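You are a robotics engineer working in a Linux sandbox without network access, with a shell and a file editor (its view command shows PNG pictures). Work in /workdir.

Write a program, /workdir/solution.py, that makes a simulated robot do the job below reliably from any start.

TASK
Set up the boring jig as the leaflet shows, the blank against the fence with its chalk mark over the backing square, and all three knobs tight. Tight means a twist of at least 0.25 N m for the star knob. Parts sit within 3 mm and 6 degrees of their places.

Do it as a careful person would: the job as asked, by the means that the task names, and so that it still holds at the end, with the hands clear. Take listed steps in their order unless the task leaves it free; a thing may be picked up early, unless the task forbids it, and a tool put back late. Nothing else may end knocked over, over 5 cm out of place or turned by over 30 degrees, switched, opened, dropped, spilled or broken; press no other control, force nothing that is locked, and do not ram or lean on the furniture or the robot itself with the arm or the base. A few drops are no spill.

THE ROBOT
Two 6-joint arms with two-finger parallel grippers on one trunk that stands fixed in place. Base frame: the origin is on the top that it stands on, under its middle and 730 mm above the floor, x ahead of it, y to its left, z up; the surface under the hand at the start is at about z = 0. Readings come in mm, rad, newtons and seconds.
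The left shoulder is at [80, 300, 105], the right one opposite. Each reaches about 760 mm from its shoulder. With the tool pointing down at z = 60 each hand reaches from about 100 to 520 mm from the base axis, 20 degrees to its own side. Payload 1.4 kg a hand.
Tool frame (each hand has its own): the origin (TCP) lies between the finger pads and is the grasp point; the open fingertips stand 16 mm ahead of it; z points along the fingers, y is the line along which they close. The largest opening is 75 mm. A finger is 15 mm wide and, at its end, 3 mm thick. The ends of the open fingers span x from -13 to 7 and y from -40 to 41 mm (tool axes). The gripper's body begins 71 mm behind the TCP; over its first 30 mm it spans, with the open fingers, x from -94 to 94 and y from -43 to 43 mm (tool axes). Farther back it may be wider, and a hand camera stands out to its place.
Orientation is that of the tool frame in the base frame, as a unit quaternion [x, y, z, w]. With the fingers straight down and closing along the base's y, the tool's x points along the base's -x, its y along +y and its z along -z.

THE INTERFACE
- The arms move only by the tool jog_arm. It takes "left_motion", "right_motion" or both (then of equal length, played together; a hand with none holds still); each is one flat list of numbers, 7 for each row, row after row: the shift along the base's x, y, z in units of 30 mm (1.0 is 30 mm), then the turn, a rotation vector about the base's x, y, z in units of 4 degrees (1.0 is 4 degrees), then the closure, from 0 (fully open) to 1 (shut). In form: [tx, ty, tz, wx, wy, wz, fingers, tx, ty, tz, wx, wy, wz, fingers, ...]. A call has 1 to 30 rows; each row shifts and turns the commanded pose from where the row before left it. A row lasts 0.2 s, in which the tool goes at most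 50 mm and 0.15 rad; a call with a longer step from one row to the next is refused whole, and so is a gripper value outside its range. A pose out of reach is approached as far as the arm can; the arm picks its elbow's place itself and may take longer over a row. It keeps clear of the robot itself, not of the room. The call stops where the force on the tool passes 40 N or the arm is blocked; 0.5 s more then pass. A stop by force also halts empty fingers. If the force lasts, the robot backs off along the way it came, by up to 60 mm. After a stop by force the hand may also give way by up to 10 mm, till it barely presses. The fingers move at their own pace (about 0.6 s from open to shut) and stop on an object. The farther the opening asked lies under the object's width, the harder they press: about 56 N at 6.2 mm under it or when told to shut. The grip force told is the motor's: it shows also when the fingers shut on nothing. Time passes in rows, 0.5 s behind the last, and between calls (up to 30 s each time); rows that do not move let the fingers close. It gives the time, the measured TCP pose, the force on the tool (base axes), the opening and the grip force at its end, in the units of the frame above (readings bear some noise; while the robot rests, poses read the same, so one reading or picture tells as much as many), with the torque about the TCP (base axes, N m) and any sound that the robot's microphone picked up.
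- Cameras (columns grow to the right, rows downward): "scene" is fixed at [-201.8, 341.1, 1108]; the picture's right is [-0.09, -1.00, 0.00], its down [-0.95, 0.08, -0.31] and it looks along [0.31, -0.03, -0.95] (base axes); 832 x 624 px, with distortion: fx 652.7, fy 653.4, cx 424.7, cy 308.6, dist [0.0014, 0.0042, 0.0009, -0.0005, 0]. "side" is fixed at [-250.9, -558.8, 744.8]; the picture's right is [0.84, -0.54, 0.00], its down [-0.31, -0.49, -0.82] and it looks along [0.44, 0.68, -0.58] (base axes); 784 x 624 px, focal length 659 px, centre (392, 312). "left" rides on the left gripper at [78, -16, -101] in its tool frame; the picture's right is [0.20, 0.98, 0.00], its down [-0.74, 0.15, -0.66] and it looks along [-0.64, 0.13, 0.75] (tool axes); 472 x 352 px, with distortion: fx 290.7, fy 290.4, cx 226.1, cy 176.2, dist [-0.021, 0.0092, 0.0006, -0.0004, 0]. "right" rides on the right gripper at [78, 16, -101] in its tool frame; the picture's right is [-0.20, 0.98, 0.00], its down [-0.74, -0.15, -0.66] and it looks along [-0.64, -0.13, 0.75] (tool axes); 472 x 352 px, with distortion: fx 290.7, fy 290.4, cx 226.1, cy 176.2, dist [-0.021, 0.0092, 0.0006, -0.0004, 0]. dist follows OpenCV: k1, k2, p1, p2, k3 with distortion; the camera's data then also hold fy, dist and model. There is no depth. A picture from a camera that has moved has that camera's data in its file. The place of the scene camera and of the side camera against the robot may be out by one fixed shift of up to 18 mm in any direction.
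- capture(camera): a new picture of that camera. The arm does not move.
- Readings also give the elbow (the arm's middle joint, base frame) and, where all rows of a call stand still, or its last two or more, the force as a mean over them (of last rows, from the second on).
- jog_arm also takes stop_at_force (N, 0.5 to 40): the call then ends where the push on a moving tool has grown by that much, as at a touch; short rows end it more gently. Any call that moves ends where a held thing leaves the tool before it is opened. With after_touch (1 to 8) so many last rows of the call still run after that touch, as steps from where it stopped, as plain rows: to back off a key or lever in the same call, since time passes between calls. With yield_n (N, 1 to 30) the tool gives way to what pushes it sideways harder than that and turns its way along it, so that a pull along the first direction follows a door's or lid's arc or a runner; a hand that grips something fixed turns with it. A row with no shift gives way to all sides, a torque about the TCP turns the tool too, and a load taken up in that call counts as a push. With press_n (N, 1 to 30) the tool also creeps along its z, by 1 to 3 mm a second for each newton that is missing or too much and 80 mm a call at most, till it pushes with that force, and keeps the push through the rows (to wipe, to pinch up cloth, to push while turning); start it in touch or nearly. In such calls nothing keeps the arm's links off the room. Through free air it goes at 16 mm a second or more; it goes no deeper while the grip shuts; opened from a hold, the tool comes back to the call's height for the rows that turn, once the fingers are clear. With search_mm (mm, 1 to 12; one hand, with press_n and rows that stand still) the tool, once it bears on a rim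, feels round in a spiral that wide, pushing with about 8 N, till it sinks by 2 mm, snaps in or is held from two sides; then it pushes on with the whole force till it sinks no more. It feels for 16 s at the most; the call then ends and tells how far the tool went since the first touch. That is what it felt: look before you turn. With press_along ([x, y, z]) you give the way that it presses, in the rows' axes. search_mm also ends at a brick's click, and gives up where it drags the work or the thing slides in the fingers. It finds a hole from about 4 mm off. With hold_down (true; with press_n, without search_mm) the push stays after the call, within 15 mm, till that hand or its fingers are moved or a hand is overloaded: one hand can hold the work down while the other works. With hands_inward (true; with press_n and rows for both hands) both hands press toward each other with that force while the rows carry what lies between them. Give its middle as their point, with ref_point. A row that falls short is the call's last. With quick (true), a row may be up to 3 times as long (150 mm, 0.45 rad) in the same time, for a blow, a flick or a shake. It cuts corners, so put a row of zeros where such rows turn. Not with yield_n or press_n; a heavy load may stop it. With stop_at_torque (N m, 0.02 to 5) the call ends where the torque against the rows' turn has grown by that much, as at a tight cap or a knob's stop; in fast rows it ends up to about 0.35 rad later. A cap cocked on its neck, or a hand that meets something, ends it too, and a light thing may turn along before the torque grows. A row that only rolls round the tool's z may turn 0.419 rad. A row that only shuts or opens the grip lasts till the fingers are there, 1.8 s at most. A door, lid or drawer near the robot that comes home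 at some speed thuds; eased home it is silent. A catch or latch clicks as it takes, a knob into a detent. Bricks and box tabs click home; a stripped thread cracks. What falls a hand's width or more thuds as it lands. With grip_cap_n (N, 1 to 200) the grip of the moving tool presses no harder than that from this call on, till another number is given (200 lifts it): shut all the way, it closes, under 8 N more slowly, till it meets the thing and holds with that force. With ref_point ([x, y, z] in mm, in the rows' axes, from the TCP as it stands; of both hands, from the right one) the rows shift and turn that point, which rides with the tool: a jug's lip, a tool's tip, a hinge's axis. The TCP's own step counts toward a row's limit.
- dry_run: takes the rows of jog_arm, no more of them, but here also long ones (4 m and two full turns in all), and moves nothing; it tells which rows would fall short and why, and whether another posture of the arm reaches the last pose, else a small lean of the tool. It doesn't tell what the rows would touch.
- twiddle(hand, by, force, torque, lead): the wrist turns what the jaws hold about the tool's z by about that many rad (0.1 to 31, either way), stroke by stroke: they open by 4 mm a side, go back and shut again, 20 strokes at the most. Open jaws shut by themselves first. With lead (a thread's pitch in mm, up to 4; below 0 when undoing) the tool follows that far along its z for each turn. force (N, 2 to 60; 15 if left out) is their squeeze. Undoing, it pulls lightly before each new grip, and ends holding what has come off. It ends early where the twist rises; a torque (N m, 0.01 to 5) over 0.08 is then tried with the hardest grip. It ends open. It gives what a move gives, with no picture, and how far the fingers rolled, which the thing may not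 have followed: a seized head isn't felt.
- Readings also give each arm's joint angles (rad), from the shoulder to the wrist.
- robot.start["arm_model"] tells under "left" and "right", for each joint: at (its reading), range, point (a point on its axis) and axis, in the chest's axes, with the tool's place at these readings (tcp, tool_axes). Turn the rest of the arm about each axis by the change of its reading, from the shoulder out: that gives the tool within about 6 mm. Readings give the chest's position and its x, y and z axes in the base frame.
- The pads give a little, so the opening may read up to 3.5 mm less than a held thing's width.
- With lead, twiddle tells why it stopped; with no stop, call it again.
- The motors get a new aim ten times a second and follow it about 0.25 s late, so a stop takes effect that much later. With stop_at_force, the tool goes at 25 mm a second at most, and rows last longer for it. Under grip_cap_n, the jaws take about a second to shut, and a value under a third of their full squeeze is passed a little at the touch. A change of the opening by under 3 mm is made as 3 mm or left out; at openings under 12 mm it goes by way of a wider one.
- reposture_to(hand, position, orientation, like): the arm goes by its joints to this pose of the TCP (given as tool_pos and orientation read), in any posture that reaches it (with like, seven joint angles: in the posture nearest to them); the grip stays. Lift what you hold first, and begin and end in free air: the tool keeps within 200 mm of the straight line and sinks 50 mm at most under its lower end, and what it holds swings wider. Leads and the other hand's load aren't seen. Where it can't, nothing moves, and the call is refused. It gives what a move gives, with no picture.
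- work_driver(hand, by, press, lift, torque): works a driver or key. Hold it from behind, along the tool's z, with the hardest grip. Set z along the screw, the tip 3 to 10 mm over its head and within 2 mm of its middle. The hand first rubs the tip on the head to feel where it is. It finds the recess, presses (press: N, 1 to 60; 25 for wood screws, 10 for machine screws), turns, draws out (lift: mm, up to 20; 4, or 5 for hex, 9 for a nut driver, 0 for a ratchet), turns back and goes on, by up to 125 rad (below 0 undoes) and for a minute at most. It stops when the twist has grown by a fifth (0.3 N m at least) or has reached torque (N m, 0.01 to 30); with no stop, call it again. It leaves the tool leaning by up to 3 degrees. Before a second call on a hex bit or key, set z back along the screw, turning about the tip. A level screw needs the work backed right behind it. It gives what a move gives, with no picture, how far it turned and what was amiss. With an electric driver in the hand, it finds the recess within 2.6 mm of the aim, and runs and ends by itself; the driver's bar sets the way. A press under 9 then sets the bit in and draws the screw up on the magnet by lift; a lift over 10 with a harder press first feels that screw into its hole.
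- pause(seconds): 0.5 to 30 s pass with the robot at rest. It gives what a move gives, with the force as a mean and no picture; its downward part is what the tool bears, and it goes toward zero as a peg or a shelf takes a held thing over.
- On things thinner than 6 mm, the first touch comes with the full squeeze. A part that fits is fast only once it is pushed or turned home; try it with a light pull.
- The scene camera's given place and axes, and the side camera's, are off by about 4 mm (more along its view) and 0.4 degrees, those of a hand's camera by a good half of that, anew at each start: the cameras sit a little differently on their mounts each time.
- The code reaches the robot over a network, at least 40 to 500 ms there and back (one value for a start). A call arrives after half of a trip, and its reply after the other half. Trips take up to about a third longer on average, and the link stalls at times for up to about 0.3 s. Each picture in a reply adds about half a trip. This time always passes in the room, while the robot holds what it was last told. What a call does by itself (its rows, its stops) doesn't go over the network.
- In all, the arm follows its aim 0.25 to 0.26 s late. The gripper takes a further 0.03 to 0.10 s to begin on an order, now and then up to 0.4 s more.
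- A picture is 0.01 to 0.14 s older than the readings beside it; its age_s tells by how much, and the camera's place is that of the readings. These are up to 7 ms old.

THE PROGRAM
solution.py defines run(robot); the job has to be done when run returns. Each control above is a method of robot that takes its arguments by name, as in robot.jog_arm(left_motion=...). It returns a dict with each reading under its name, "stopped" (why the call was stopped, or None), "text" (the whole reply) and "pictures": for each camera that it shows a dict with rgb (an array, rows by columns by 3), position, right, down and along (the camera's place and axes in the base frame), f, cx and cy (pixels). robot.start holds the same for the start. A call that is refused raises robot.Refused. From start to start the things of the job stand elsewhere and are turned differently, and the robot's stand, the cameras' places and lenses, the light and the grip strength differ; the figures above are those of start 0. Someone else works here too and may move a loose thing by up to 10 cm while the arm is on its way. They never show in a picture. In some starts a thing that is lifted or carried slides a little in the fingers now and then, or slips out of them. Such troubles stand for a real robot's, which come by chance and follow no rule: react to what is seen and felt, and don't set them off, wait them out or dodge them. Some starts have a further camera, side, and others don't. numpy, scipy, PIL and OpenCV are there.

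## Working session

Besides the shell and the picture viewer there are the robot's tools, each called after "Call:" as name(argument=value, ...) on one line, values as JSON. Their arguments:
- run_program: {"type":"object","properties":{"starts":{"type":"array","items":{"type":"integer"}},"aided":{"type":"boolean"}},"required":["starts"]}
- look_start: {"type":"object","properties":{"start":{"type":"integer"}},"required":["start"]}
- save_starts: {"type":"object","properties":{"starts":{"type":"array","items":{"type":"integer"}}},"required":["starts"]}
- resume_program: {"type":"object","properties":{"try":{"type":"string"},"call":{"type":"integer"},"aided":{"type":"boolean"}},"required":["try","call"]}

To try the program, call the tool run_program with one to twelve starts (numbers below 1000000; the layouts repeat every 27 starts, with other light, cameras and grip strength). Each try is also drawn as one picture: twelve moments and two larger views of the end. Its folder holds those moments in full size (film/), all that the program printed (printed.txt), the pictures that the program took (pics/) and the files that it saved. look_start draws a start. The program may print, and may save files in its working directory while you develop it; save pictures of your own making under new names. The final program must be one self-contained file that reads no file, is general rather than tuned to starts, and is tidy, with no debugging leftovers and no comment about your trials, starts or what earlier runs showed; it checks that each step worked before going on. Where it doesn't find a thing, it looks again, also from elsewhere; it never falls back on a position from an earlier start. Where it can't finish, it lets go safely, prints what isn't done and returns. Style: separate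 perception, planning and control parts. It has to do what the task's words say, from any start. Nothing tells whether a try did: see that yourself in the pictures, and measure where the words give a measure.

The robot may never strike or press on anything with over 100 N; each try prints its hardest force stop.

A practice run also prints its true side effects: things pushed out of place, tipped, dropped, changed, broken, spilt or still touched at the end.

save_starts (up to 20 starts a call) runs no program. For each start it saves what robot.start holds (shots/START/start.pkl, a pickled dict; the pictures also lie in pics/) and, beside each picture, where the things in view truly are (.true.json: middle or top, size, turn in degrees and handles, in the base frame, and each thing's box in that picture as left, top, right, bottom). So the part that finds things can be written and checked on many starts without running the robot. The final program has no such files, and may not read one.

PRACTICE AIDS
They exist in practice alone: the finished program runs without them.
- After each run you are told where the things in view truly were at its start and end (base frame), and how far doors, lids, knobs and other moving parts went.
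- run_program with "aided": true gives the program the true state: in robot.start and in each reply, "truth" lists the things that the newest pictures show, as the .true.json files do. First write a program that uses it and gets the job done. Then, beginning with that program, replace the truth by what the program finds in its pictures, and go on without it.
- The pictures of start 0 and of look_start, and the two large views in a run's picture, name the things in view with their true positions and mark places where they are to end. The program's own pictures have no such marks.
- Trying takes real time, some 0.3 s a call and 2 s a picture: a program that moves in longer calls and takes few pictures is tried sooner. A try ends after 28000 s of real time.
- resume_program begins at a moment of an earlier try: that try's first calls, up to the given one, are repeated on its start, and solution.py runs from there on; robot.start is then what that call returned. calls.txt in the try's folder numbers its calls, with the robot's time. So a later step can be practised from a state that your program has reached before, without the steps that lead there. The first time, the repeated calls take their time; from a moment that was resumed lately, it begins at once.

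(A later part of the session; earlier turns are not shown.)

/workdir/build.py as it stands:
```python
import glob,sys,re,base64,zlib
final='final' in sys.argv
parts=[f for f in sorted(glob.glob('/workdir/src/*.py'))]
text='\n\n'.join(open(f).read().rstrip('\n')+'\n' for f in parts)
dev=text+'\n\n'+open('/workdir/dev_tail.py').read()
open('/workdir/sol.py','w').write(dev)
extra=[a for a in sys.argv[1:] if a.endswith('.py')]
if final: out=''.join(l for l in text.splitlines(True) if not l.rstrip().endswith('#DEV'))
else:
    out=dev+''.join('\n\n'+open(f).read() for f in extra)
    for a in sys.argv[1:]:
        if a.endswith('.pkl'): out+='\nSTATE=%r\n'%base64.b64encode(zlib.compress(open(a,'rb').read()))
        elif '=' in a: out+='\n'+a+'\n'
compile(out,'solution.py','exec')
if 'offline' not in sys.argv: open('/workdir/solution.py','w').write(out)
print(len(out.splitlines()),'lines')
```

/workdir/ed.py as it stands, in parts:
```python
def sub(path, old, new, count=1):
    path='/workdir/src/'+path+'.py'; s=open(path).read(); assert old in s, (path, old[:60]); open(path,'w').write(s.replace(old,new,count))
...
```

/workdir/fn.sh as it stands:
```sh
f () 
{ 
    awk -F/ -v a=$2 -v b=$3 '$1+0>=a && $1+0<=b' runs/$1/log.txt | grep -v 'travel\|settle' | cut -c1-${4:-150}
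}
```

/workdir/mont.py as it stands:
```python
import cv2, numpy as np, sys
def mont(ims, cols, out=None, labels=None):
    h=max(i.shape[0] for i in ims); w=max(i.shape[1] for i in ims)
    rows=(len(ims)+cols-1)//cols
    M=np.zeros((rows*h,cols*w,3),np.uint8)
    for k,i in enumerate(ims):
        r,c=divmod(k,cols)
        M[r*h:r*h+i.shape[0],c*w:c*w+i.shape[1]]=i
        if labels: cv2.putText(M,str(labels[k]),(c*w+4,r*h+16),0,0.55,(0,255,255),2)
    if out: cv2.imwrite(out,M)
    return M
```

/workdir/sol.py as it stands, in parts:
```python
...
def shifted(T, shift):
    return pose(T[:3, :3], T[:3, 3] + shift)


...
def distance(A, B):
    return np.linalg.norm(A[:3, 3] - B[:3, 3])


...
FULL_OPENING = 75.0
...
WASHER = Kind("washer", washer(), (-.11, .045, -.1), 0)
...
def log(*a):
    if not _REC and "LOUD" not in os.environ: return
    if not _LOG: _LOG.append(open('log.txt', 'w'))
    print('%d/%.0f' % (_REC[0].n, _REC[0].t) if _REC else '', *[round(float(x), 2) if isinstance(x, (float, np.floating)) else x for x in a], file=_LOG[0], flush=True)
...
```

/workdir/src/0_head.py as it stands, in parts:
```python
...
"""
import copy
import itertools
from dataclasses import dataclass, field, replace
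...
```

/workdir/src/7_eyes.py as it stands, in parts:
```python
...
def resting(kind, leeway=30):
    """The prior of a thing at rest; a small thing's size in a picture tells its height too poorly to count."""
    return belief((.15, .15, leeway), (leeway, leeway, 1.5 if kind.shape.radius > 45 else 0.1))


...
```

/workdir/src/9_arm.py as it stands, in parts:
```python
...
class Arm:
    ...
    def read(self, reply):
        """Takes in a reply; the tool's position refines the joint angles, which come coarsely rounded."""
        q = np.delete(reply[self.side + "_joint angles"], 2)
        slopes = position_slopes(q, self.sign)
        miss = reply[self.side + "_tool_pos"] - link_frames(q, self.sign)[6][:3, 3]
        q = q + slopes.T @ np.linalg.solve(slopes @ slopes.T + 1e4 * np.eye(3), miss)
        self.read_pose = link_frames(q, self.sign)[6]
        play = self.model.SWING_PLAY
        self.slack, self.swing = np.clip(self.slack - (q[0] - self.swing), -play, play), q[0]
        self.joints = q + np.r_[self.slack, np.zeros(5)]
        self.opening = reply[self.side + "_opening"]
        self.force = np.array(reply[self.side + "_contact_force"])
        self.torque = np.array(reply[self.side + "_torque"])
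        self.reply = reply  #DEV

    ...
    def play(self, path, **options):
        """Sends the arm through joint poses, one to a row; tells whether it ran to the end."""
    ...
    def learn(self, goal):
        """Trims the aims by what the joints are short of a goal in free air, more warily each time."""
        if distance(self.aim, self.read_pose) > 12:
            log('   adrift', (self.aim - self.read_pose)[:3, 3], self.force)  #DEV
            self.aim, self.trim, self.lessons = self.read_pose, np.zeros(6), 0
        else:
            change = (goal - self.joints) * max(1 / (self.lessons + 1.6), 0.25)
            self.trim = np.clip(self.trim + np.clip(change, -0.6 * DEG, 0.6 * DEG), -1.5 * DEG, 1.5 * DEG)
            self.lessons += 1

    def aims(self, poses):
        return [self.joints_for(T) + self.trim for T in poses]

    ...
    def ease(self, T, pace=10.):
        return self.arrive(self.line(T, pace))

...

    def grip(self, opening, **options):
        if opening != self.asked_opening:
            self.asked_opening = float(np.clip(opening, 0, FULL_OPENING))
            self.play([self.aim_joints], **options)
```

```bash
cd /workdir
ls runs/ | tail -12; grep -h "gripped\|range\| plan " runs/022_start{24,12,1,25}/log.txt | cut -c1-100 | grep -A2 -B0 "plan" | tail -50; cat t_v.py; cat t_plan.py
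```

```text
021_start25
021_start3
021_start8
021_start9
022_start1
022_start11
022_start12
022_start24
022_start25
022_start3
022_start8
022_start9
30/103  plan left 0 1.2 65 True 12.0 [-30.  10.  -6.]
37/118     gripped 49.0 50 54.4
56/154  plan left 16 0.2 55 True 40.0 [ 0.  53.4 15. ]
63/175     gripped 39.5 40 53.7
87/224  plan left 0 2.06 39 True 7.0 [-115.    53.4   34.5]
94/241     gripped 22.4 24 53.9
112/275  plan left 0 2.05 39 True 7.0 [115.   53.4  34.5]
120/298     gripped 22.8 24 54.0
138/332  plan left 0 1.3 57 True 1.6 [-115.    53.4   50.4]
147/359     gripped 40.6 42 53.7
258/577  plan left 0 1.37 57 True 1.6 [-115.    53.4   50.4]
266/593     gripped 40.6 42 53.8
344/744     range [-160.   70.]
402/922  plan left 0 0.32 57 True 1.6 [115.   53.4  50.4]
409/938     gripped 40.6 42 53.9
442/1004     range [-210.   30.]
43/132  plan right 0 1.09 65 True 12.0 [-30.  10.  -6.]
49/148  plan right 0 1.08 65 True 12.0 [-30.  10.  -6.]
55/164  plan right 0 1.08 65 True 12.0 [-30.  10.  -6.]
61/179  plan right 0 1.08 65 True 12.0 [-30.  10.  -6.]
65/191  plan right 16 0.21 55 True 40.0 [ 0.  53.4 15. ]
72/204     gripped 39.7 40 53.4
91/235  plan left 0 2.06 39 True 7.0 [-115.    53.4   34.5]
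97/247     gripped 22.8 24 53.2
116/281  plan left -24 3.92 39 True 7.0 [115.   53.4  34.5]
122/295     gripped 22.6 24 53.0
140/325  plan left 0 0.75 53 True 1.6 [-115.    53.4   50.4]
147/339     gripped 36.5 38 52.8
156/355     range [-190.   50.]
218/519  plan left 0 0.07 57 False 0.0 [-85. -48.  12.]
224/539     gripped 40.5 42 52.4
235/557  plan right 0 0.07 57 True 1.6 [115.   53.4  50.4]
244/582     gripped 40.5 42 53.5
262/613     range [-210.   30.]
26/97  plan left 24 3.62 65 True 12.0 [-30.  10.  -6.]
35/123  plan left 24 3.44 65 True 12.0 [-30.  10.  -6.]
45/151  plan left 24 3.31 65 True 12.0 [-30.  10.  -6.]
53/177  plan left 24 3.58 65 True 12.0 [-30.  10.  -6.]
58/194  plan left 16 0.26 55 True 40.0 [ 0.  53.4 15. ]
65/209     gripped 39.7 40 59.1
85/247  plan left 0 2.05 39 True 7.0 [-115.    53.4   34.5]
92/267     gripped 22.7 24 59.3
116/312  plan left 0 2.07 39 True 7.0 [115.   53.4  34.5]
122/326     gripped 22.7 24 59.2
142/363  plan left 0 0.79 57 True 1.6 [-115.    53.4   50.4]
149/393     gripped 40.9 42 58.4
179/448     range [-170.   60.]
237/619  plan left 0 0.29 57 True 1.6 [115.   53.4  50.4]
243/632     gripped 40.3 42 59.3
258/662     range [-220.   20.]
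from sol import *
import pickle, glob
def loadv(f):
    T, focal, centre, lens, bc, png, hid, Ts = pickle.load(open(f,'rb'))
    v = View(dict(rgb=cv2.imdecode(png,1), f=focal[0], fy=focal[1], cx=centre[0], cy=centre[1], dist=lens), T)
    v.hidden = cv2.imdecode(hid,0); v.bench_colour = bc
    return v, Ts
def state(f):
    import sol
    return sol._U(open(f,'rb')).load()
from t_scene import *
from sol import *
import sol,time
sol.log=lambda *a:None
class R: pass
Arm.may_reach=lambda s,a,q,o: Planner([s],None).clearance(s,q,o,GUARDED,floor=-100,other_arm=False)>0
def truth_world(s):
    d=pickle.load(open('shots/%d/start.pkl'%s,'rb')); r=R(); r.start=d
    arms=[Arm(r,x) for x in SIDES]; w=World(); eyes=Eyes(r,arms,w)
    v=eyes.fixed_view('scene',d['pictures']['scene']); B=eyes.base_in(v)
    T=pose(rot_z(-np.pi/2),(228 if B[0,3]<253 else 278,round(B[1,3]/50)*50,36)); w.set_base(T); eyes.register('scene',v,B); eyes.find_leaflet([v]); sol.STOCK.copy(); eyes.missing=lambda:[BOARD]; eyes.scan(v)
    seen=[]
    for ss in (s,s+27):
      for cam in ('scene','side','left','right'):
        try: tr=json.load(open('shots/%d/pics/000_%s.true.json'%(ss,cam)))['things']
        except Exception: continue
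        for t in tr:
            k=N.get(t['name'])
            if k is None or any(np.linalg.norm(np.subtract(t['centre'],c))<8 for c in seen): continue
            seen.append(t['centre']); yaw=t['yaw']*DEG+(np.pi/2 if k is BAR else 0)
            w.things.append(Thing(k,pose(rot_z(yaw)@rot_x(t['tilt']*DEG),t['centre'])))
    return arms,w
if __name__=='__main__':
  for s in map(int,sys.argv[1:]):
    arms,w=truth_world(s); pl=Planner(arms,w); out=[]; t0=time.time()
    arms[0].model.calibrated=True
    for st in leaflet_steps():
        if st.kind is BLANK: st.seat=shifted(st.seat,(0,-9,0))
        done=False
        for th in sorted(w.loose(st.kind),key=lambda t:-t.T[2,2]):
            txt=''
            for k in range(3):
                th.T=tidied(th.kind,th.T)
                p=pl.next_move(th,st)
                if p is None: break
                p.arm.model.calibrated=True
                txt+='%s%+d/%.1f '%(p.arm.side[0],p.grasp.pitch,p.cost); th.T=w.base.T@p.seat
                if p.step is st: th.seat=p.seat; done=True; break
            if done: break
        out.append(st.kind.name.split()[-1][:4]+':'+(txt.strip() if done else 'NONE' if w.loose(st.kind) else '?'))
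    print(s,w.base.T[:2,3],' | '.join(out),round(time.time()-t0),flush=True)
```

```bash
cd /workdir; grep -h "swing" runs/022_start24/log.txt | cut -c1-110 | head -60; ls runs/022_start3 | head -20; cat runs/022_start3/printed.txt | tail -20
```

```text
266/574     swing True 10.0 0.0 [ 1.15 -0.52  0.35] -1.37 36.7
267/577     swing True -60.0 0.19 [ 0.01 -0.54  0.5 ] 0.07 36.7
268/578     swing True -60.0 0.19 [ 0.07 -0.55  1.08] 0.09 36.7
269/579     swing True -60.0 0.19 [ 0.18 -0.44  0.61] 0.01 36.7
271/582     swing True 0.0 0.19 [ 1.36  0.21 -0.12] -0.03 55.6
273/587     swing True -60.0 0.36 [0.56 0.91 0.18] 0.13 36.7
275/590     swing True 0.0 0.36 [ 2.31  0.04 -0.34] -0.08 55.6
277/594     swing True -60.0 0.53 [ 0.57  0.04 -0.32] 0.13 36.7
279/598     swing True 0.0 0.53 [ 1.59  0.57 -1.24] -0.06 55.6
281/602     swing True -60.0 0.69 [-0.11  1.71 -1.07] 0.19 37.0
283/605     swing True 0.0 0.69 [ 2.11  0.25 -1.08] -0.06 55.9
285/609     swing True -60.0 0.86 [ 0.4   0.31 -1.37] 0.12 37.5
287/613     swing True 0.0 0.86 [ 1.43 -0.23 -2.56] -0.07 56.4
289/617     swing True -60.0 1.03 [ 0.41  0.44 -1.81] 0.11 37.5
291/621     swing True 0.0 1.03 [ 1.6   0.24 -2.05] -0.05 55.6
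293/625     swing True -60.0 1.19 [ 0.45  1.15 -2.33] 0.17 37.8
295/628     swing True 0.0 1.19 [ 1.41  0.29 -2.9 ] -0.05 55.9
297/632     swing True -60.0 1.36 [ 0.48 -0.09 -2.88] 0.13 38.1
299/636     swing True 0.0 1.36 [ 1.72  0.68 -3.13] -0.06 56.2
301/640     swing True -60.0 1.53 [ 0.52  0.4  -3.77] 0.13 38.3
303/644     swing True 0.0 1.53 [ 1.53 -0.45 -3.78] -0.03 56.4
305/648     swing True -60.0 1.69 [ 0.4   0.2  -3.48] 0.14 38.3
307/652     swing True 0.0 1.69 [ 1.85 -0.52 -4.3 ] -0.06 56.4
309/656     swing True -60.0 1.86 [ 0.41  0.51 -3.87] 0.1 38.3
311/660     swing True 0.0 1.86 [ 1.83 -0.32 -4.82] -0.05 56.4
313/664     swing True -60.0 2.03 [ 0.81  0.62 -4.6 ] 0.03 38.6
315/668     swing True 0.0 2.03 [ 2.01 -0.3  -5.31] -0.04 56.4
317/672     swing True -60.0 2.19 [-0.22  1.32 -5.15] 0.06 38.6
319/676     swing True 0.0 2.19 [ 1.72  0.99 -6.37] 0.08 56.4
321/680     swing True -60.0 2.36 [ 0.24  0.33 -6.66] 0.13 38.6
323/683     swing True 0.0 2.36 [ 1.58  1.4  -6.89] -0.11 55.6
325/687     swing True -60.0 2.53 [ 0.49  0.64 -6.97] 0.13 38.6
327/690     swing True 0.0 2.53 [ 1.31  0.4  -6.91] -0.07 55.6
329/694     swing True -60.0 2.69 [ 0.55  0.3  -6.89] 0.11 38.9
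331/698     swing True 0.0 2.69 [ 2.11  0.04 -6.8 ] -0.07 55.9
333/702     swing True -60.0 2.86 [ 0.85  0.53 -6.82] 0.01 38.9
335/706     swing True 0.0 2.86 [ 1.39  1.42 -7.43] 0.05 55.9
337/710     swing True -60.0 3.03 [ 0.82  0.39 -7.47] 0.12 38.9
339/713     swing True 0.0 3.03 [ 1.42  0.03 -8.  ] -0.05 55.9
341/718     swing True -60.0 3.19 [ 0.69  0.91 -7.98] 0.11 38.9
343/721     swing True 0.0 3.19 [ 2.04 -0.3  -8.67] -0.05 55.9
345/726     swing True -60.0 3.36 [ 0.46  0.54 -9.02] 0.1 38.9
347/729     swing True 0.0 3.36 [ 2.14  0.2  -9.27] -0.08 55.9
349/733     swing True -60.0 3.53 [ 0.74  0.22 -9.26] 0.11 38.9
351/737     swing True 0.0 3.53 [ 2.65 -0.11 -9.64] -0.08 55.9
353/741     swing True -60.0 3.69 [ 0.37  0.58 -9.84] 0.13 38.9
355/745     swing True 0.0 3.69 [  2.02   1.11 -10.45] -0.08 55.9
357/749     swing True -60.0 3.86 [  0.36   1.19 -10.38] 0.12 38.9
359/752     swing True 0.0 3.86 [  2.04  -0.5  -11.14] -0.07 55.9
361/756     swing True -60.0 4.03 [  0.84   0.16 -11.14] 0.05 38.9
363/760     swing True 0.0 4.03 [  1.98   1.12 -10.88] -0.05 55.9
365/764     swing True -60.0 4.19 [  0.56   0.15 -11.59] 0.16 38.9
367/768     swing True 0.0 4.19 [  2.06   0.71 -11.64] -0.06 55.9
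369/772     swing True -60.0 4.36 [  0.27   0.94 -12.01] 0.11 38.9
371/776     swing True 0.0 4.36 [  1.96  -0.3  -11.47] -0.06 55.9
373/780     swing True -60.0 4.53 [  0.87   0.23 -11.48] 0.13 39.2
375/783     swing True 0.0 4.53 [  2.08  -0.09 -12.06] -0.05 55.9
377/787     swing True -60.0 4.69 [  0.58   0.66 -12.36] 0.07 39.2
379/790     swing True 0.0 4.69 [  2.16   0.02 -12.55] -0.08 56.2
381/794     swing True -60.0 4.86 [  0.89   0.73 -12.1 ] 0.03 39.2
calibration_left.pkl
calls.txt
film
film.png
log.txt
o_0024_inspect.jpg
o_0026_take.jpg
o_0033_sight.jpg
o_0038_sight.jpg
o_0047_check.jpg
o_0049_inspect.jpg
o_0051_take.jpg
o_0058_sight.jpg
o_0061_sight.jpg
o_0077_check.jpg
o_0079_inspect.jpg
o_0081_take.jpg
o_0088_sight.jpg
o_0094_sight.jpg
o_0100_sight.jpg
```

```bash
cd /workdir; . fn.sh; f 022_start24 381 480 130 | cut -c1-130; grep -n "^38[0-9]\|^39[0-9]" runs/022_start24/calls.txt | head -8 | cut -c1-200; grep -n "adrift" runs/022_*/log.txt | cut -c1-150
```

```text
381/794     swing True -60.0 4.86 [  0.89   0.73 -12.1 ] 0.03 39.2
383/798     swing True 0.0 4.86 [  2.29  -0.86 -12.59] -0.06 56.2
385/802     swing True -60.0 5.03 [ -0.07   1.46 -12.5 ] 0.14 39.4
387/806     swing True 0.0 5.03 [  2.09   0.82 -12.43] -0.05 56.4
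389/810     swing True -60.0 5.19 [  0.56   0.67 -12.39] 0.12 39.4
391/813     swing True 0.0 5.19 [  2.46   0.72 -11.9 ] -0.1 55.6
393/817     swing True -60.0 5.36 [  0.07   1.09 -12.02] 0.12 39.7
395/821     swing True 0.0 5.36 [  1.67   0.63 -11.58] -0.08 55.6
397/826    stopped: stopped in row 8 (left hand): the torque grew by the amount asked; the commanded pose is now the measured one 
397/826     swing False -47.43 5.49 [  0.71   1.8  -11.37] -0.24 40.0
398/827     swing True -54.43 5.51 [  0.9    0.59 -11.43] 0.4 40.0
400/830     swing True 5.57 5.51 [ 1.18 -1.89 -2.69] -0.05 55.9
402/833     swing True -1.43 5.53 [ 2.19 -0.79 -3.29] 0.56 40.2
403/834     swing True -8.43 5.55 [ 1.95 -0.5  -3.46] 0.65 40.2
404/835     swing True -4.43 5.54 [ 2.06  0.59 -3.05] -0.32 40.0
409/840   base True 0.76 645 [ 0.56  0.77 -0.15  0.09 -0.13  0.29]
409/840   refine star knob 0.22 237 [ 0.78 -0.22 -0.   -0.   -0.   -0.73]
409/840   refine star knob 0.23 234 [ 0.58  0.08  0.1   1.2   0.99 -1.55]
409/840 STEP right star knob
409/840  plan left 0 3.07 53 True 1.6 [115.   53.4  50.4]
411/845   refine star knob 0.1 215 [-0.28 -0.16  0.09  0.64  0.68 -1.62]
411/845   examine star knob [0.83 0.59 0.54 0.44 0.32 0.54] [ 2.32  2.6  14.68  0.67 -0.03  0.36]
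411/845   examine knob board [0.87 0.54 0.64 0.51 0.37 0.63] [-1.56  1.05  1.23  0.13 -0.03 -0.03]
411/845 TROUBLE the star knob is not under the hand
413/853   examine star knob [0.76 0.62 0.47 0.32 0.35 0.35] [ 0.93 -0.19  0.14 -0.01 -1.47 -0.14]
413/853   examine knob board [1.03 0.6  0.66 0.58 0.38 0.59] [-1.07  1.19  1.08  0.04 -0.03  0.11]
413/853  plan left 0 0.12 53 True 1.6 [115.   53.4  50.4]
415/860   refine star knob 0.6 232 [-0.87  0.67 -0.    0.01  1.49  0.26]
418/866     at grasp [-0.55  0.43 -0.06] [1.5 1.6 0.4]
419/867     gripped 36.5 38 55.9
422/874   base True 0.69 340 [ 0.47  0.15 -0.16 -0.05  0.01  0.1 ]
422/874   in hand 0.64 138 [ 0.02  0.23 -0.33] [ 0.09 -0.09  0.12]
424/880     gauge 1.52 [-0.36 -0.5   0.08] [3.7 0.  3.7]
427/883   base True 0.7 314 [-0.27  0.46 -0.15 -0.16  0.    0.23]
429/888     peck (0, 0) [ 0.36  0.25 -0.99] [1.5 0.5 3.6]
430/890     lower [0.37 0.33 0.66] [ 1.8 -0.4  2.6]
430/890     range [-220.   20.]
431/896     swing True -180.0 0.5 [ 0.86  1.38 -0.03] 0.08 36.5
432/897     swing True -180.0 0.5 [-0.31  1.49  0.42] 0.0 36.5
433/898     swing True -180.0 0.5 [0.82 1.13 0.06] -0.02 36.5
434/900     swing True -220.0 0.61 [ 1.19  0.87 -0.24] 0.06 36.5
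437/909     swing True 20.0 0.61 [ 2.28  1.81 -0.07] -0.1 56.4
440/918     swing True -220.0 1.28 [ 0.04 -0.84 -1.31] 0.07 36.5
443/928     swing True 20.0 1.28 [ 1.16  1.53 -1.07] -0.04 55.6
446/937     swing True -220.0 1.94 [ 0.23 -0.4  -1.99] 0.13 36.7
449/946     swing True 20.0 1.94 [ 0.96  1.51 -2.13] -0.05 55.6
452/956     swing True -220.0 2.61 [ 0.55 -0.5  -3.06] 0.09 36.7
455/965     swing True 20.0 2.61 [ 2.3   2.58 -2.2 ] -0.02 55.6
458/975     swing True -220.0 3.28 [ 0.76 -0.21 -3.08] 0.11 36.7
461/984     swing True 20.0 3.28 [ 1.98  2.3  -2.88] -0.06 55.6
464/994     swing True -220.0 3.94 [ 0.61 -0.44 -4.68] 0.13 36.5
467/1003     swing True 20.0 3.94 [ 2.2   1.44 -4.46] -0.07 55.6
470/1013     swing True -220.0 4.61 [ 0.84 -0.53 -4.47] 0.13 36.7
473/1022     swing True 20.0 4.61 [ 1.78  2.17 -4.08] -0.07 55.6
476/1032     swing True -220.0 5.28 [ 0.75 -1.26 -5.12] 0.06 36.7
479/1041     swing True 20.0 5.28 [ 1.1   2.5  -3.79] -0.08 55.6
380:380 792.0 s jog_arm
381:381 794.4 s jog_arm
382:382 795.6 s jog_arm
383:383 798.2 s jog_arm
384:384 799.8 s jog_arm
385:385 802.2 s jog_arm
386:386 803.4 s jog_arm
387:387 805.8 s jog_arm
runs/022_start1/log.txt:182:139/325    adrift [-11.81   2.3    1.71] [ 0.1 -0.1 -1.7]
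runs/022_start1/log.txt:189:144/333    adrift [11.85 -3.02  0.23] [ 0.3 -0.4 -1. ]
runs/022_start8/log.txt:539:634/1182    adrift [  3.93  -1.49 -11.86] [-0.5  0.9  5.8]
```

```bash
cd /workdir; grep -c "in hand" runs/02[012]_*/log.txt | tr '\n' ' '; grep -h "or slid" -B1 runs/022_*/log.txt | cut -c1-110 | head -50; grep -h "stopped" runs/02*/log.txt | cut -d' ' -f2- | sed 's/[0-9.-]\+//g' | cut -c1-140 | sort | uniq -c; cat t_scene.py | head -20; nproc; free -g | head -2
```

```text
runs/020_start12/log.txt:0 runs/021_start1/log.txt:2 runs/021_start11/log.txt:2 runs/021_start12/log.txt:2 runs/021_start24/log.txt:2 runs/021_start25/log.txt:2 runs/021_start3/log.txt:2 runs/021_start8/log.txt:3 runs/021_start9/log.txt:3 runs/022_start1/log.txt:6 runs/022_start11/log.txt:9 runs/022_start12/log.txt:15 runs/022_start24/log.txt:11 runs/022_start25/log.txt:6 runs/022_start3/log.txt:14 runs/022_start8/log.txt:30 runs/022_start9/log.txt:12 101/258   in hand 0.48 47 [0.09 0.12 0.11] [-0.04  0.2  -0.  ]
101/258   or slid 0.54 47 [-1.66  0.21  2.62] [ 0.02 -1.75 -0.  ]
--
125/302   in hand 0.58 49 [ 0.09 -0.37  0.5 ] [ 0.01  0.21 -0.  ]
125/302   or slid 0.71 50 [-2.41 -0.05  3.77] [-0.   -8.21  0.01]
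--
150/344   in hand 0.5 142 [-0.78  0.12 -0.12] [-0.04  0.02 -0.08]
150/344   or slid 0.52 145 [-1.38  0.24  0.53] [-0.09 -0.67 -0.02]
--
99/246   in hand 0.41 47 [-0.84  0.04 -0.42] [ 0.04 -0.79  0.  ]
99/246   or slid 0.66 52 [-4.2   1.06  3.55] [0.13 2.6  0.01]
--
148/360   in hand 0.76 60 [ 1.16  0.36 -0.72] [0.06 0.82 0.15]
148/360   or slid 0.82 60 [ 1.48  0.19 -1.18] [0.06 1.   0.23]
--
197/441   in hand 0.45 352 [-0.17 -0.05 -0.27] [ 0.1  -0.3   0.29]
197/441   or slid 0.62 347 [-0.23 -0.08 -0.96] [0.29 0.33 0.39]
--
217/476   in hand 0.54 355 [ 0.06  0.02 -0.64] [ 0.13 -1.43  0.29]
217/476   or slid 0.59 352 [ 0.1  -0.09 -0.88] [ 0.35 -1.64  0.38]
--
235/506   in hand 0.58 360 [ 0.21 -0.02 -0.45] [0.19 0.23 0.01]
235/506   or slid 0.59 357 [ 0.33 -0.08 -0.63] [0.26 0.31 0.06]
--
255/541   in hand 0.56 355 [-0.34  0.02 -0.7 ] [ 0.22 -0.71  0.07]
255/541   or slid 0.59 351 [-0.3  -0.07 -0.94] [ 0.41 -0.84  0.15]
--
97/246   in hand 0.52 47 [-0.76  0.16 -0.33] [-0.06  0.13  0.01]
97/246   or slid 0.55 47 [ 1.93  0.13 -4.51] [-0.05  4.81  0.01]
--
123/305   in hand 0.44 51 [-1.08  0.05 -0.63] [ 0.   -0.16 -0.  ]
123/305   or slid 0.45 51 [-0.7  -0.01 -1.33] [-0.09 -1.58 -0.01]
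--
173/411   in hand 0.53 168 [-0.3   0.02  0.07] [-0.03 -0.12 -0.08]
173/411   or slid 0.63 169 [-0.94  0.11  0.76] [-0.06 -2.43  0.01]
--
198/458   in hand 0.49 162 [0.42 0.03 0.42] [-0.15  0.67  0.49]
198/458   or slid 0.57 163 [0.03 0.11 1.12] [-0.18  1.07  0.88]
--
222/504   in hand 0.51 164 [-0.    0.01  0.01] [-0.05  0.11  0.25]
222/504   or slid 0.61 166 [-0.53  0.1   0.57] [-0.06 -2.56  0.5 ]
--
250/562   in hand 0.52 188 [ 0.22 -0.03  0.35] [-0.09 -0.06  0.42]
250/562   or slid 0.59 188 [-0.5   0.16  1.23] [-0.18 -0.91  0.86]
--
292/645   in hand 0.51 169 [0.14 0.05 0.39] [-0.11  0.29  0.39]
292/645   or slid 0.58 170 [-0.41  0.16  1.13] [-0.16  0.2   0.8 ]
--
314/686   in hand 0.46 164 [0.04 0.09 0.54] [-0.05  0.7   0.32]
314/686   or slid 0.58 164 [-0.49  0.17  1.59] [-0.09  1.53  0.55]
      1    raise Trouble("the arm was stopped on its way")
      1    stopped: None  [    ]
      1    stopped: stopped in row  (left hand): the torque grew by the amount asked; the commanded pose is now the measured one  [     ]
      3    stopped: stopped in row  (left hand): the torque grew by the amount asked; the commanded pose is now the measured one  [    ]
      2    stopped: stopped in row  (left hand): the torque grew by the amount asked; the commanded pose is now the measured one  [   ]
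      4    stopped: stopped in row  (left hand): the torque grew by the amount asked; the commanded pose is now the measured one  [  ]
      1    stopped: stopped in row  (right hand): the torque grew by the amount asked; the commanded pose is now the measured one  [  ]
      1   search  [     ] [   ] stopped in row  (left hand): it sank and bears again, or is held from two sides; the commanded pose is now the measu
      1   stop [     ] [  ] stopped in row  (left hand): the force on the tool changed by as much as was asked; the commanded pose now lies on the r
      1   stop [    ] [    ] stopped in row  (left hand): the force on the tool changed by as much as was asked; the commanded pose now lies on the 
      1   stop [   ] [   ] stopped in row  (left hand): the force on the tool changed by as much as was asked; the commanded pose now lies on the ro
      1 TROUBLE the arm was stopped on its way
      1 the arm was stopped on its way
from sol import *
import pickle,json,sys,time
from mont import mont
N={'backing square':SQUARE,'beech fence':FENCE,'washer':WASHER,'stop pin':PIN,'opener blank':BLANK,'heel block':HEEL,'clamp bar':BAR,'star knob':KNOB,'stop holder':HOLDER}
def load(s,cam):
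    d=pickle.load(open('shots/%d/start.pkl'%s,'rb'))
    if cam not in d['pictures']: return None,None
    p=d['pictures'][cam]; v=View(p,camera_pose(p))
    for side,sg in SIDES.items():
        F=link_frames(np.delete(d[side+'_joint angles'],2),sg)
        v.hide_balls(arm_balls(F,sg),8); v.hide_solids([x.moved(F[6]) for x in finger_solids(75)+[PALM]],15)
    v.hide_solids(STAND,8); v.bench_colour=bench_colour(v,[])
    return v,json.load(open('shots/%d/pics/000_%s.true.json'%(s,cam)))['things']
if __name__=='__main__':
  ims=[]
  for s in range(0,40):
    v,tr=load(s,'scene'); t=time.time()
    out=[]
    for k in (BASE,BOARD,FENCE):
        c=best_matches(v,k,resting_poses(k,k.rests[0],(300,150),yaws=(-1.9,-1.25) if k is not BOARD else None),(200,600),2)
2
               total        used        free      shared  buff/cache   available
Mem:               3           0           3           0           0           3
```

```bash
cd /workdir; cp -r src src_022; cat > e1.py <<'E'
from ed import *
F='src/9_arm.py'
sub(F,'''        q = np.delete(reply[self.side + "_joint angles"], 2)
''','''        self.posture = [float(angle) for angle in reply[self.side + "_joint angles"]]
        q = np.delete(self.posture, 2)
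''')
sub(F,'''        if distance(self.aim, self.read_pose) > 12:
            log('   adrift', (self.aim - self.read_pose)[:3, 3], self.force)  #DEV
            self.aim, self.trim, self.lessons = self.read_pose, np.zeros(6), 0
        else:
            change''','''        if distance(self.aim, self.read_pose) > 12:
            self.trim, self.lessons = np.zeros(6), 0
            self.rest()
        else:
            change''')
sub(F,'''    def aims(self, poses):''','''    def rest(self):
        """Commands the pose that the arm is in, so that the aim is known again."""
        log('   adrift', (self.aim - self.read_pose)[:3, 3], self.force)  #DEV
        self.aim = self.read_pose
        with contextlib.suppress(self.robot.Refused):
            self.read(self.robot.reposture_to(
                hand=self.side, position=self.aim[:3, 3].tolist(), like=self.posture,
                orientation=Rotation.from_matrix(self.aim[:3, :3]).as_quat().tolist()))
            log('   rested', (self.aim - self.read_pose)[:3, 3])  #DEV

    def aims(self, poses):''')
sub(F,'''    def grip(self, opening, **options):
        if opening != self.asked_opening:
            self.asked_opening = float(np.clip(opening, 0, FULL_OPENING))
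            self.play([self.aim_joints], **options)
''','''    def creep(self, T, tolerance=1.3):
        """Brings the tool to T and makes up what it is short by plain steps, which friction keeps from overshooting."""
        self.ease(T)
        aim = T
        for _ in range(3):
            miss = (T - self.tool)[:3, 3]
            log('    creep', miss, self.force)  #DEV
            if np.linalg.norm(miss) < tolerance:
                break
            aim = shifted(aim, np.clip(miss, -2.5, 2.5))
            self.play(self.aims([aim]))

    def grip(self, opening):
        if opening != self.asked_opening:
            self.asked_opening = float(np.clip(opening, 0, FULL_OPENING))
            self.play([self.aim_joints])
''')
sub('src/0_head.py','import copy\n','import contextlib\nimport copy\n')

F='src/7_eyes.py'
sub(F,'''1.5 if kind.shape.radius > 45 else 0.1))''','''0.15 if kind is WASHER else 1.5 if kind.shape.radius > 45 else 0.6))''')
E
python3 e1.py; cat src/0_head.py; cat ed.py; . fn.sh; grep "  base" runs/022_start8/log.txt | cut -c1-100 | sed -n 1,200p | awk '{print}' | tail -62 | head -50
```

```text
"""Sets up the boring jig as its leaflet shows.

Lengths are in mm and poses are 4 x 4 matrices in the robot's base frame. The file has five parts:
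geometry, models (of the robot and of the things), perception, planning and control.
"""
import copy
import itertools
from dataclasses import dataclass, field, replace

import cv2
import numpy as np
from scipy.optimize import least_squares
from scipy.spatial import ConvexHull
from scipy.spatial.transform import Rotation
def sub(path, old, new, count=1):
    path='/workdir/src/'+path+'.py'; s=open(path).read(); assert old in s, (path, old[:60]); open(path,'w').write(s.replace(old,new,count))
def between(path, a, b, new):
    path='/workdir/src/'+path+'.py'; s=open(path).read(); i=s.index(a); j=s.index(b,i) if b else len(s); open(path,'w').write(s[:i]+new+s[j:])
57/176   base True 0.81 409 [-0.58  0.61 -0.02  0.02  0.28  0.49]
62/183   base True 0.8 406 [ 0.44 -0.04  0.06  0.06  0.23  0.53]
71/196   base True 0.78 531 [-0.5  -0.48  0.3   0.    0.31  0.5 ]
84/220   base True 0.76 305 [-0.71  0.8  -0.21  0.1   0.19  0.68]
87/224   base True 0.76 305 [ 1.01 -0.84 -0.23  0.13  0.22  0.54]
99/244   base True 0.65 442 [-1.    0.58 -0.41  0.    0.15  0.32]
112/274   base True 0.68 562 [ 0.55 -2.06  1.35 -0.23  0.14  0.11]
119/286   base True 0.69 539 [-0.56 -0.31 -0.35 -0.2   0.1  -0.01]
129/301   base True 0.69 735 [ 0.5   0.7   0.11 -0.09 -0.07  0.16]
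143/333   base True 0.68 633 [ 0.55  0.72 -0.48 -0.04  0.13  0.47]
149/343   base True 0.57 614 [-0.36  0.47  0.04 -0.08  0.09  0.49]
160/361   base True 0.62 400 [-0.33 -0.03 -0.16 -0.07 -0.    0.63]
172/387   base True 0.53 626 [ 0.68  1.02  0.45 -0.07 -0.67  0.53]
177/395   base True 0.49 619 [ 0.26  0.04 -0.28 -0.13 -0.86  0.51]
192/420   base True 0.46 628 [-0.1   0.22  0.34 -0.06 -0.67  0.51]
197/428   base True 0.46 639 [-6.93 -1.01  0.36  0.13  0.01  0.51]
216/460   base True 0.45 631 [-0.4   0.17 -0.33  0.07 -0.02  0.47]
221/468   base True 0.48 618 [-0.55 -0.26  0.27  0.22 -0.08  0.67]
241/502   base True 0.47 639 [ 0.26  1.05 -0.4  -0.07  0.07  0.49]
247/511   base True 0.47 620 [-0.08 -0.55  0.25  0.14 -0.08  0.57]
288/586   base True 0.46 632 [ 1.22  0.02 -0.2   0.02 -0.01  0.41]
294/596   base True 0.43 627 [-2.22  0.38  0.48  0.16 -0.09  0.68]
312/627   base True 0.43 619 [ 1.39 -0.29 -0.2  -0.12 -0.07  0.37]
317/635   base True 0.44 621 [-0.91  0.09  0.35  0.19 -0.14  0.68]
339/672   base True 0.45 632 [-0.15  0.84 -0.4  -0.11 -0.06  0.67]
344/680   base True 0.44 626 [ 0.33 -0.68 -0.03  0.07 -0.09  0.64]
364/714   base True 0.46 627 [ 0.46  0.07  0.01 -0.12 -0.02  0.55]
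369/722   base True 0.46 616 [-0.56 -0.31  0.24  0.26 -0.09  0.69]
409/796   base True 0.46 632 [ 0.82  0.18 -0.2   0.07  0.04  0.63]
414/804   base True 0.43 577 [ 0.86 -0.75 -0.57 -0.34  0.1   0.28]
431/832   base True 0.46 625 [-0.57  0.71  0.61  0.09  0.1   0.65]
436/840   base True 0.46 616 [ 0.02 -0.34 -0.13  0.15  0.03  0.66]
455/872   base True 0.45 630 [-0.11 -0.53 -0.04  0.09  0.11  0.58]
460/880   base True 0.46 612 [-0.23  0.68 -0.04  0.16  0.06  0.59]
476/907   base True 0.45 629 [ 0.58  0.31 -0.17 -0.18  0.12  0.35]
481/914   base True 0.46 610 [-1.11  0.69  0.62  0.17 -0.01  0.76]
517/980   base True 0.45 585 [ 1.07 -1.3  -0.69 -0.03  0.08  0.45]
522/987   base True 0.46 614 [-1.54  1.08  0.37  0.13 -0.02  0.65]
539/1016   base True 0.45 622 [ 1.38 -0.41 -0.23 -0.14  0.05  0.43]
544/1024   base True 0.48 616 [-0.57 -0.49  0.3   0.19 -0.04  0.54]
563/1056   base True 0.46 628 [-0.21  0.51  0.12 -0.01  0.    0.56]
568/1064   base True 0.46 617 [-0.25  0.23 -0.02  0.17 -0.07  0.64]
588/1098   base True 0.46 636 [ 0.58 -0.63 -0.05  0.07  0.02  0.49]
593/1105   base True 0.47 618 [-0.19 -0.1   0.03  0.11 -0.12  0.62]
635/1182   base False 0.27 265 [ 0.68 -1.21 -0.47 -0.06  0.16  0.06]
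635/1182   base False 0.27 265 [ 0.68 -1.21 -0.47 -0.06  0.16  0.06]
657/1224   base False 0.2 272 [ 1.1  -2.06 -0.65 -0.06  0.05  0.93]
657/1224   base False 0.2 272 [ 1.1  -2.06 -0.65 -0.06  0.05  0.93]
679/1265   base False 0.25 274 [ 0.89 -1.35 -0.61 -0.05  0.12  1.05]
679/1265   base False 0.25 274 [ 0.89 -1.35 -0.61 -0.05  0.12  1.05]Traceback (most recent call last):
  File "/workdir/e1.py", line 3, in <module>
    sub(F,'''        q = np.delete(reply[self.side + "_joint angles"], 2)
    ~~~^^^^^^^^^^^^^^^^^^^^^^^^^^^^^^^^^^^^^^^^^^^^^^^^^^^^^^^^^^^^^^^^^^
    ''','''        self.posture = [float(angle) for angle in reply[self.side + "_joint angles"]]
    ^^^^^^^^^^^^^^^^^^^^^^^^^^^^^^^^^^^^^^^^^^^^^^^^^^^^^^^^^^^^^^^^^^^^^^^^^^^^^^^^^^^^^^^^^^^^
            q = np.delete(self.posture, 2)
            ^^^^^^^^^^^^^^^^^^^^^^^^^^^^^^
    ''')
    ^^^^
  File "/workdir/ed.py", line 2, in sub
    path='/workdir/src/'+path+'.py'; s=open(path).read(); assert old in s, (path, old[:60]); open(path,'w').write(s.replace(old,new,count))
                                       ~~~~^^^^^^
FileNotFoundError: [Errno 2] No such file or directory: '/workdir/src/src/9_arm.py.py'
```

```bash
cd /workdir; sed -i "s#'src/9_arm.py'#'9_arm'#; s#'src/7_eyes.py'#'7_eyes'#; s#'src/0_head.py'#'0_head'#" e1.py; python3 e1.py; python3 build.py offline; cat m.py; python3 m.py 3 0.7 022_start8:149,172,197,216,414,635
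```

```text
2327 lines
import sys,glob,cv2
from mont import mont
# m.py cols scale run:call ...
cols=int(sys.argv[1]); sc=float(sys.argv[2]); ims=[];lab=[]
for a in sys.argv[3:]:
    r,c=a.split(':')
    for k in c.split(','):
        for f in sorted(glob.glob('runs/%s/o_%04d_*.jpg'%(r,int(k))))[:1]:
            im=cv2.imread(f); s=sc*708/im.shape[1]; ims.append(cv2.resize(im,(int(708*sc),int(528*sc)),interpolation=cv2.INTER_AREA)); lab.append(r[4:]+' '+f.split('/o_')[1][:-4])
mont(ims,cols,'v/a.png',lab)
```

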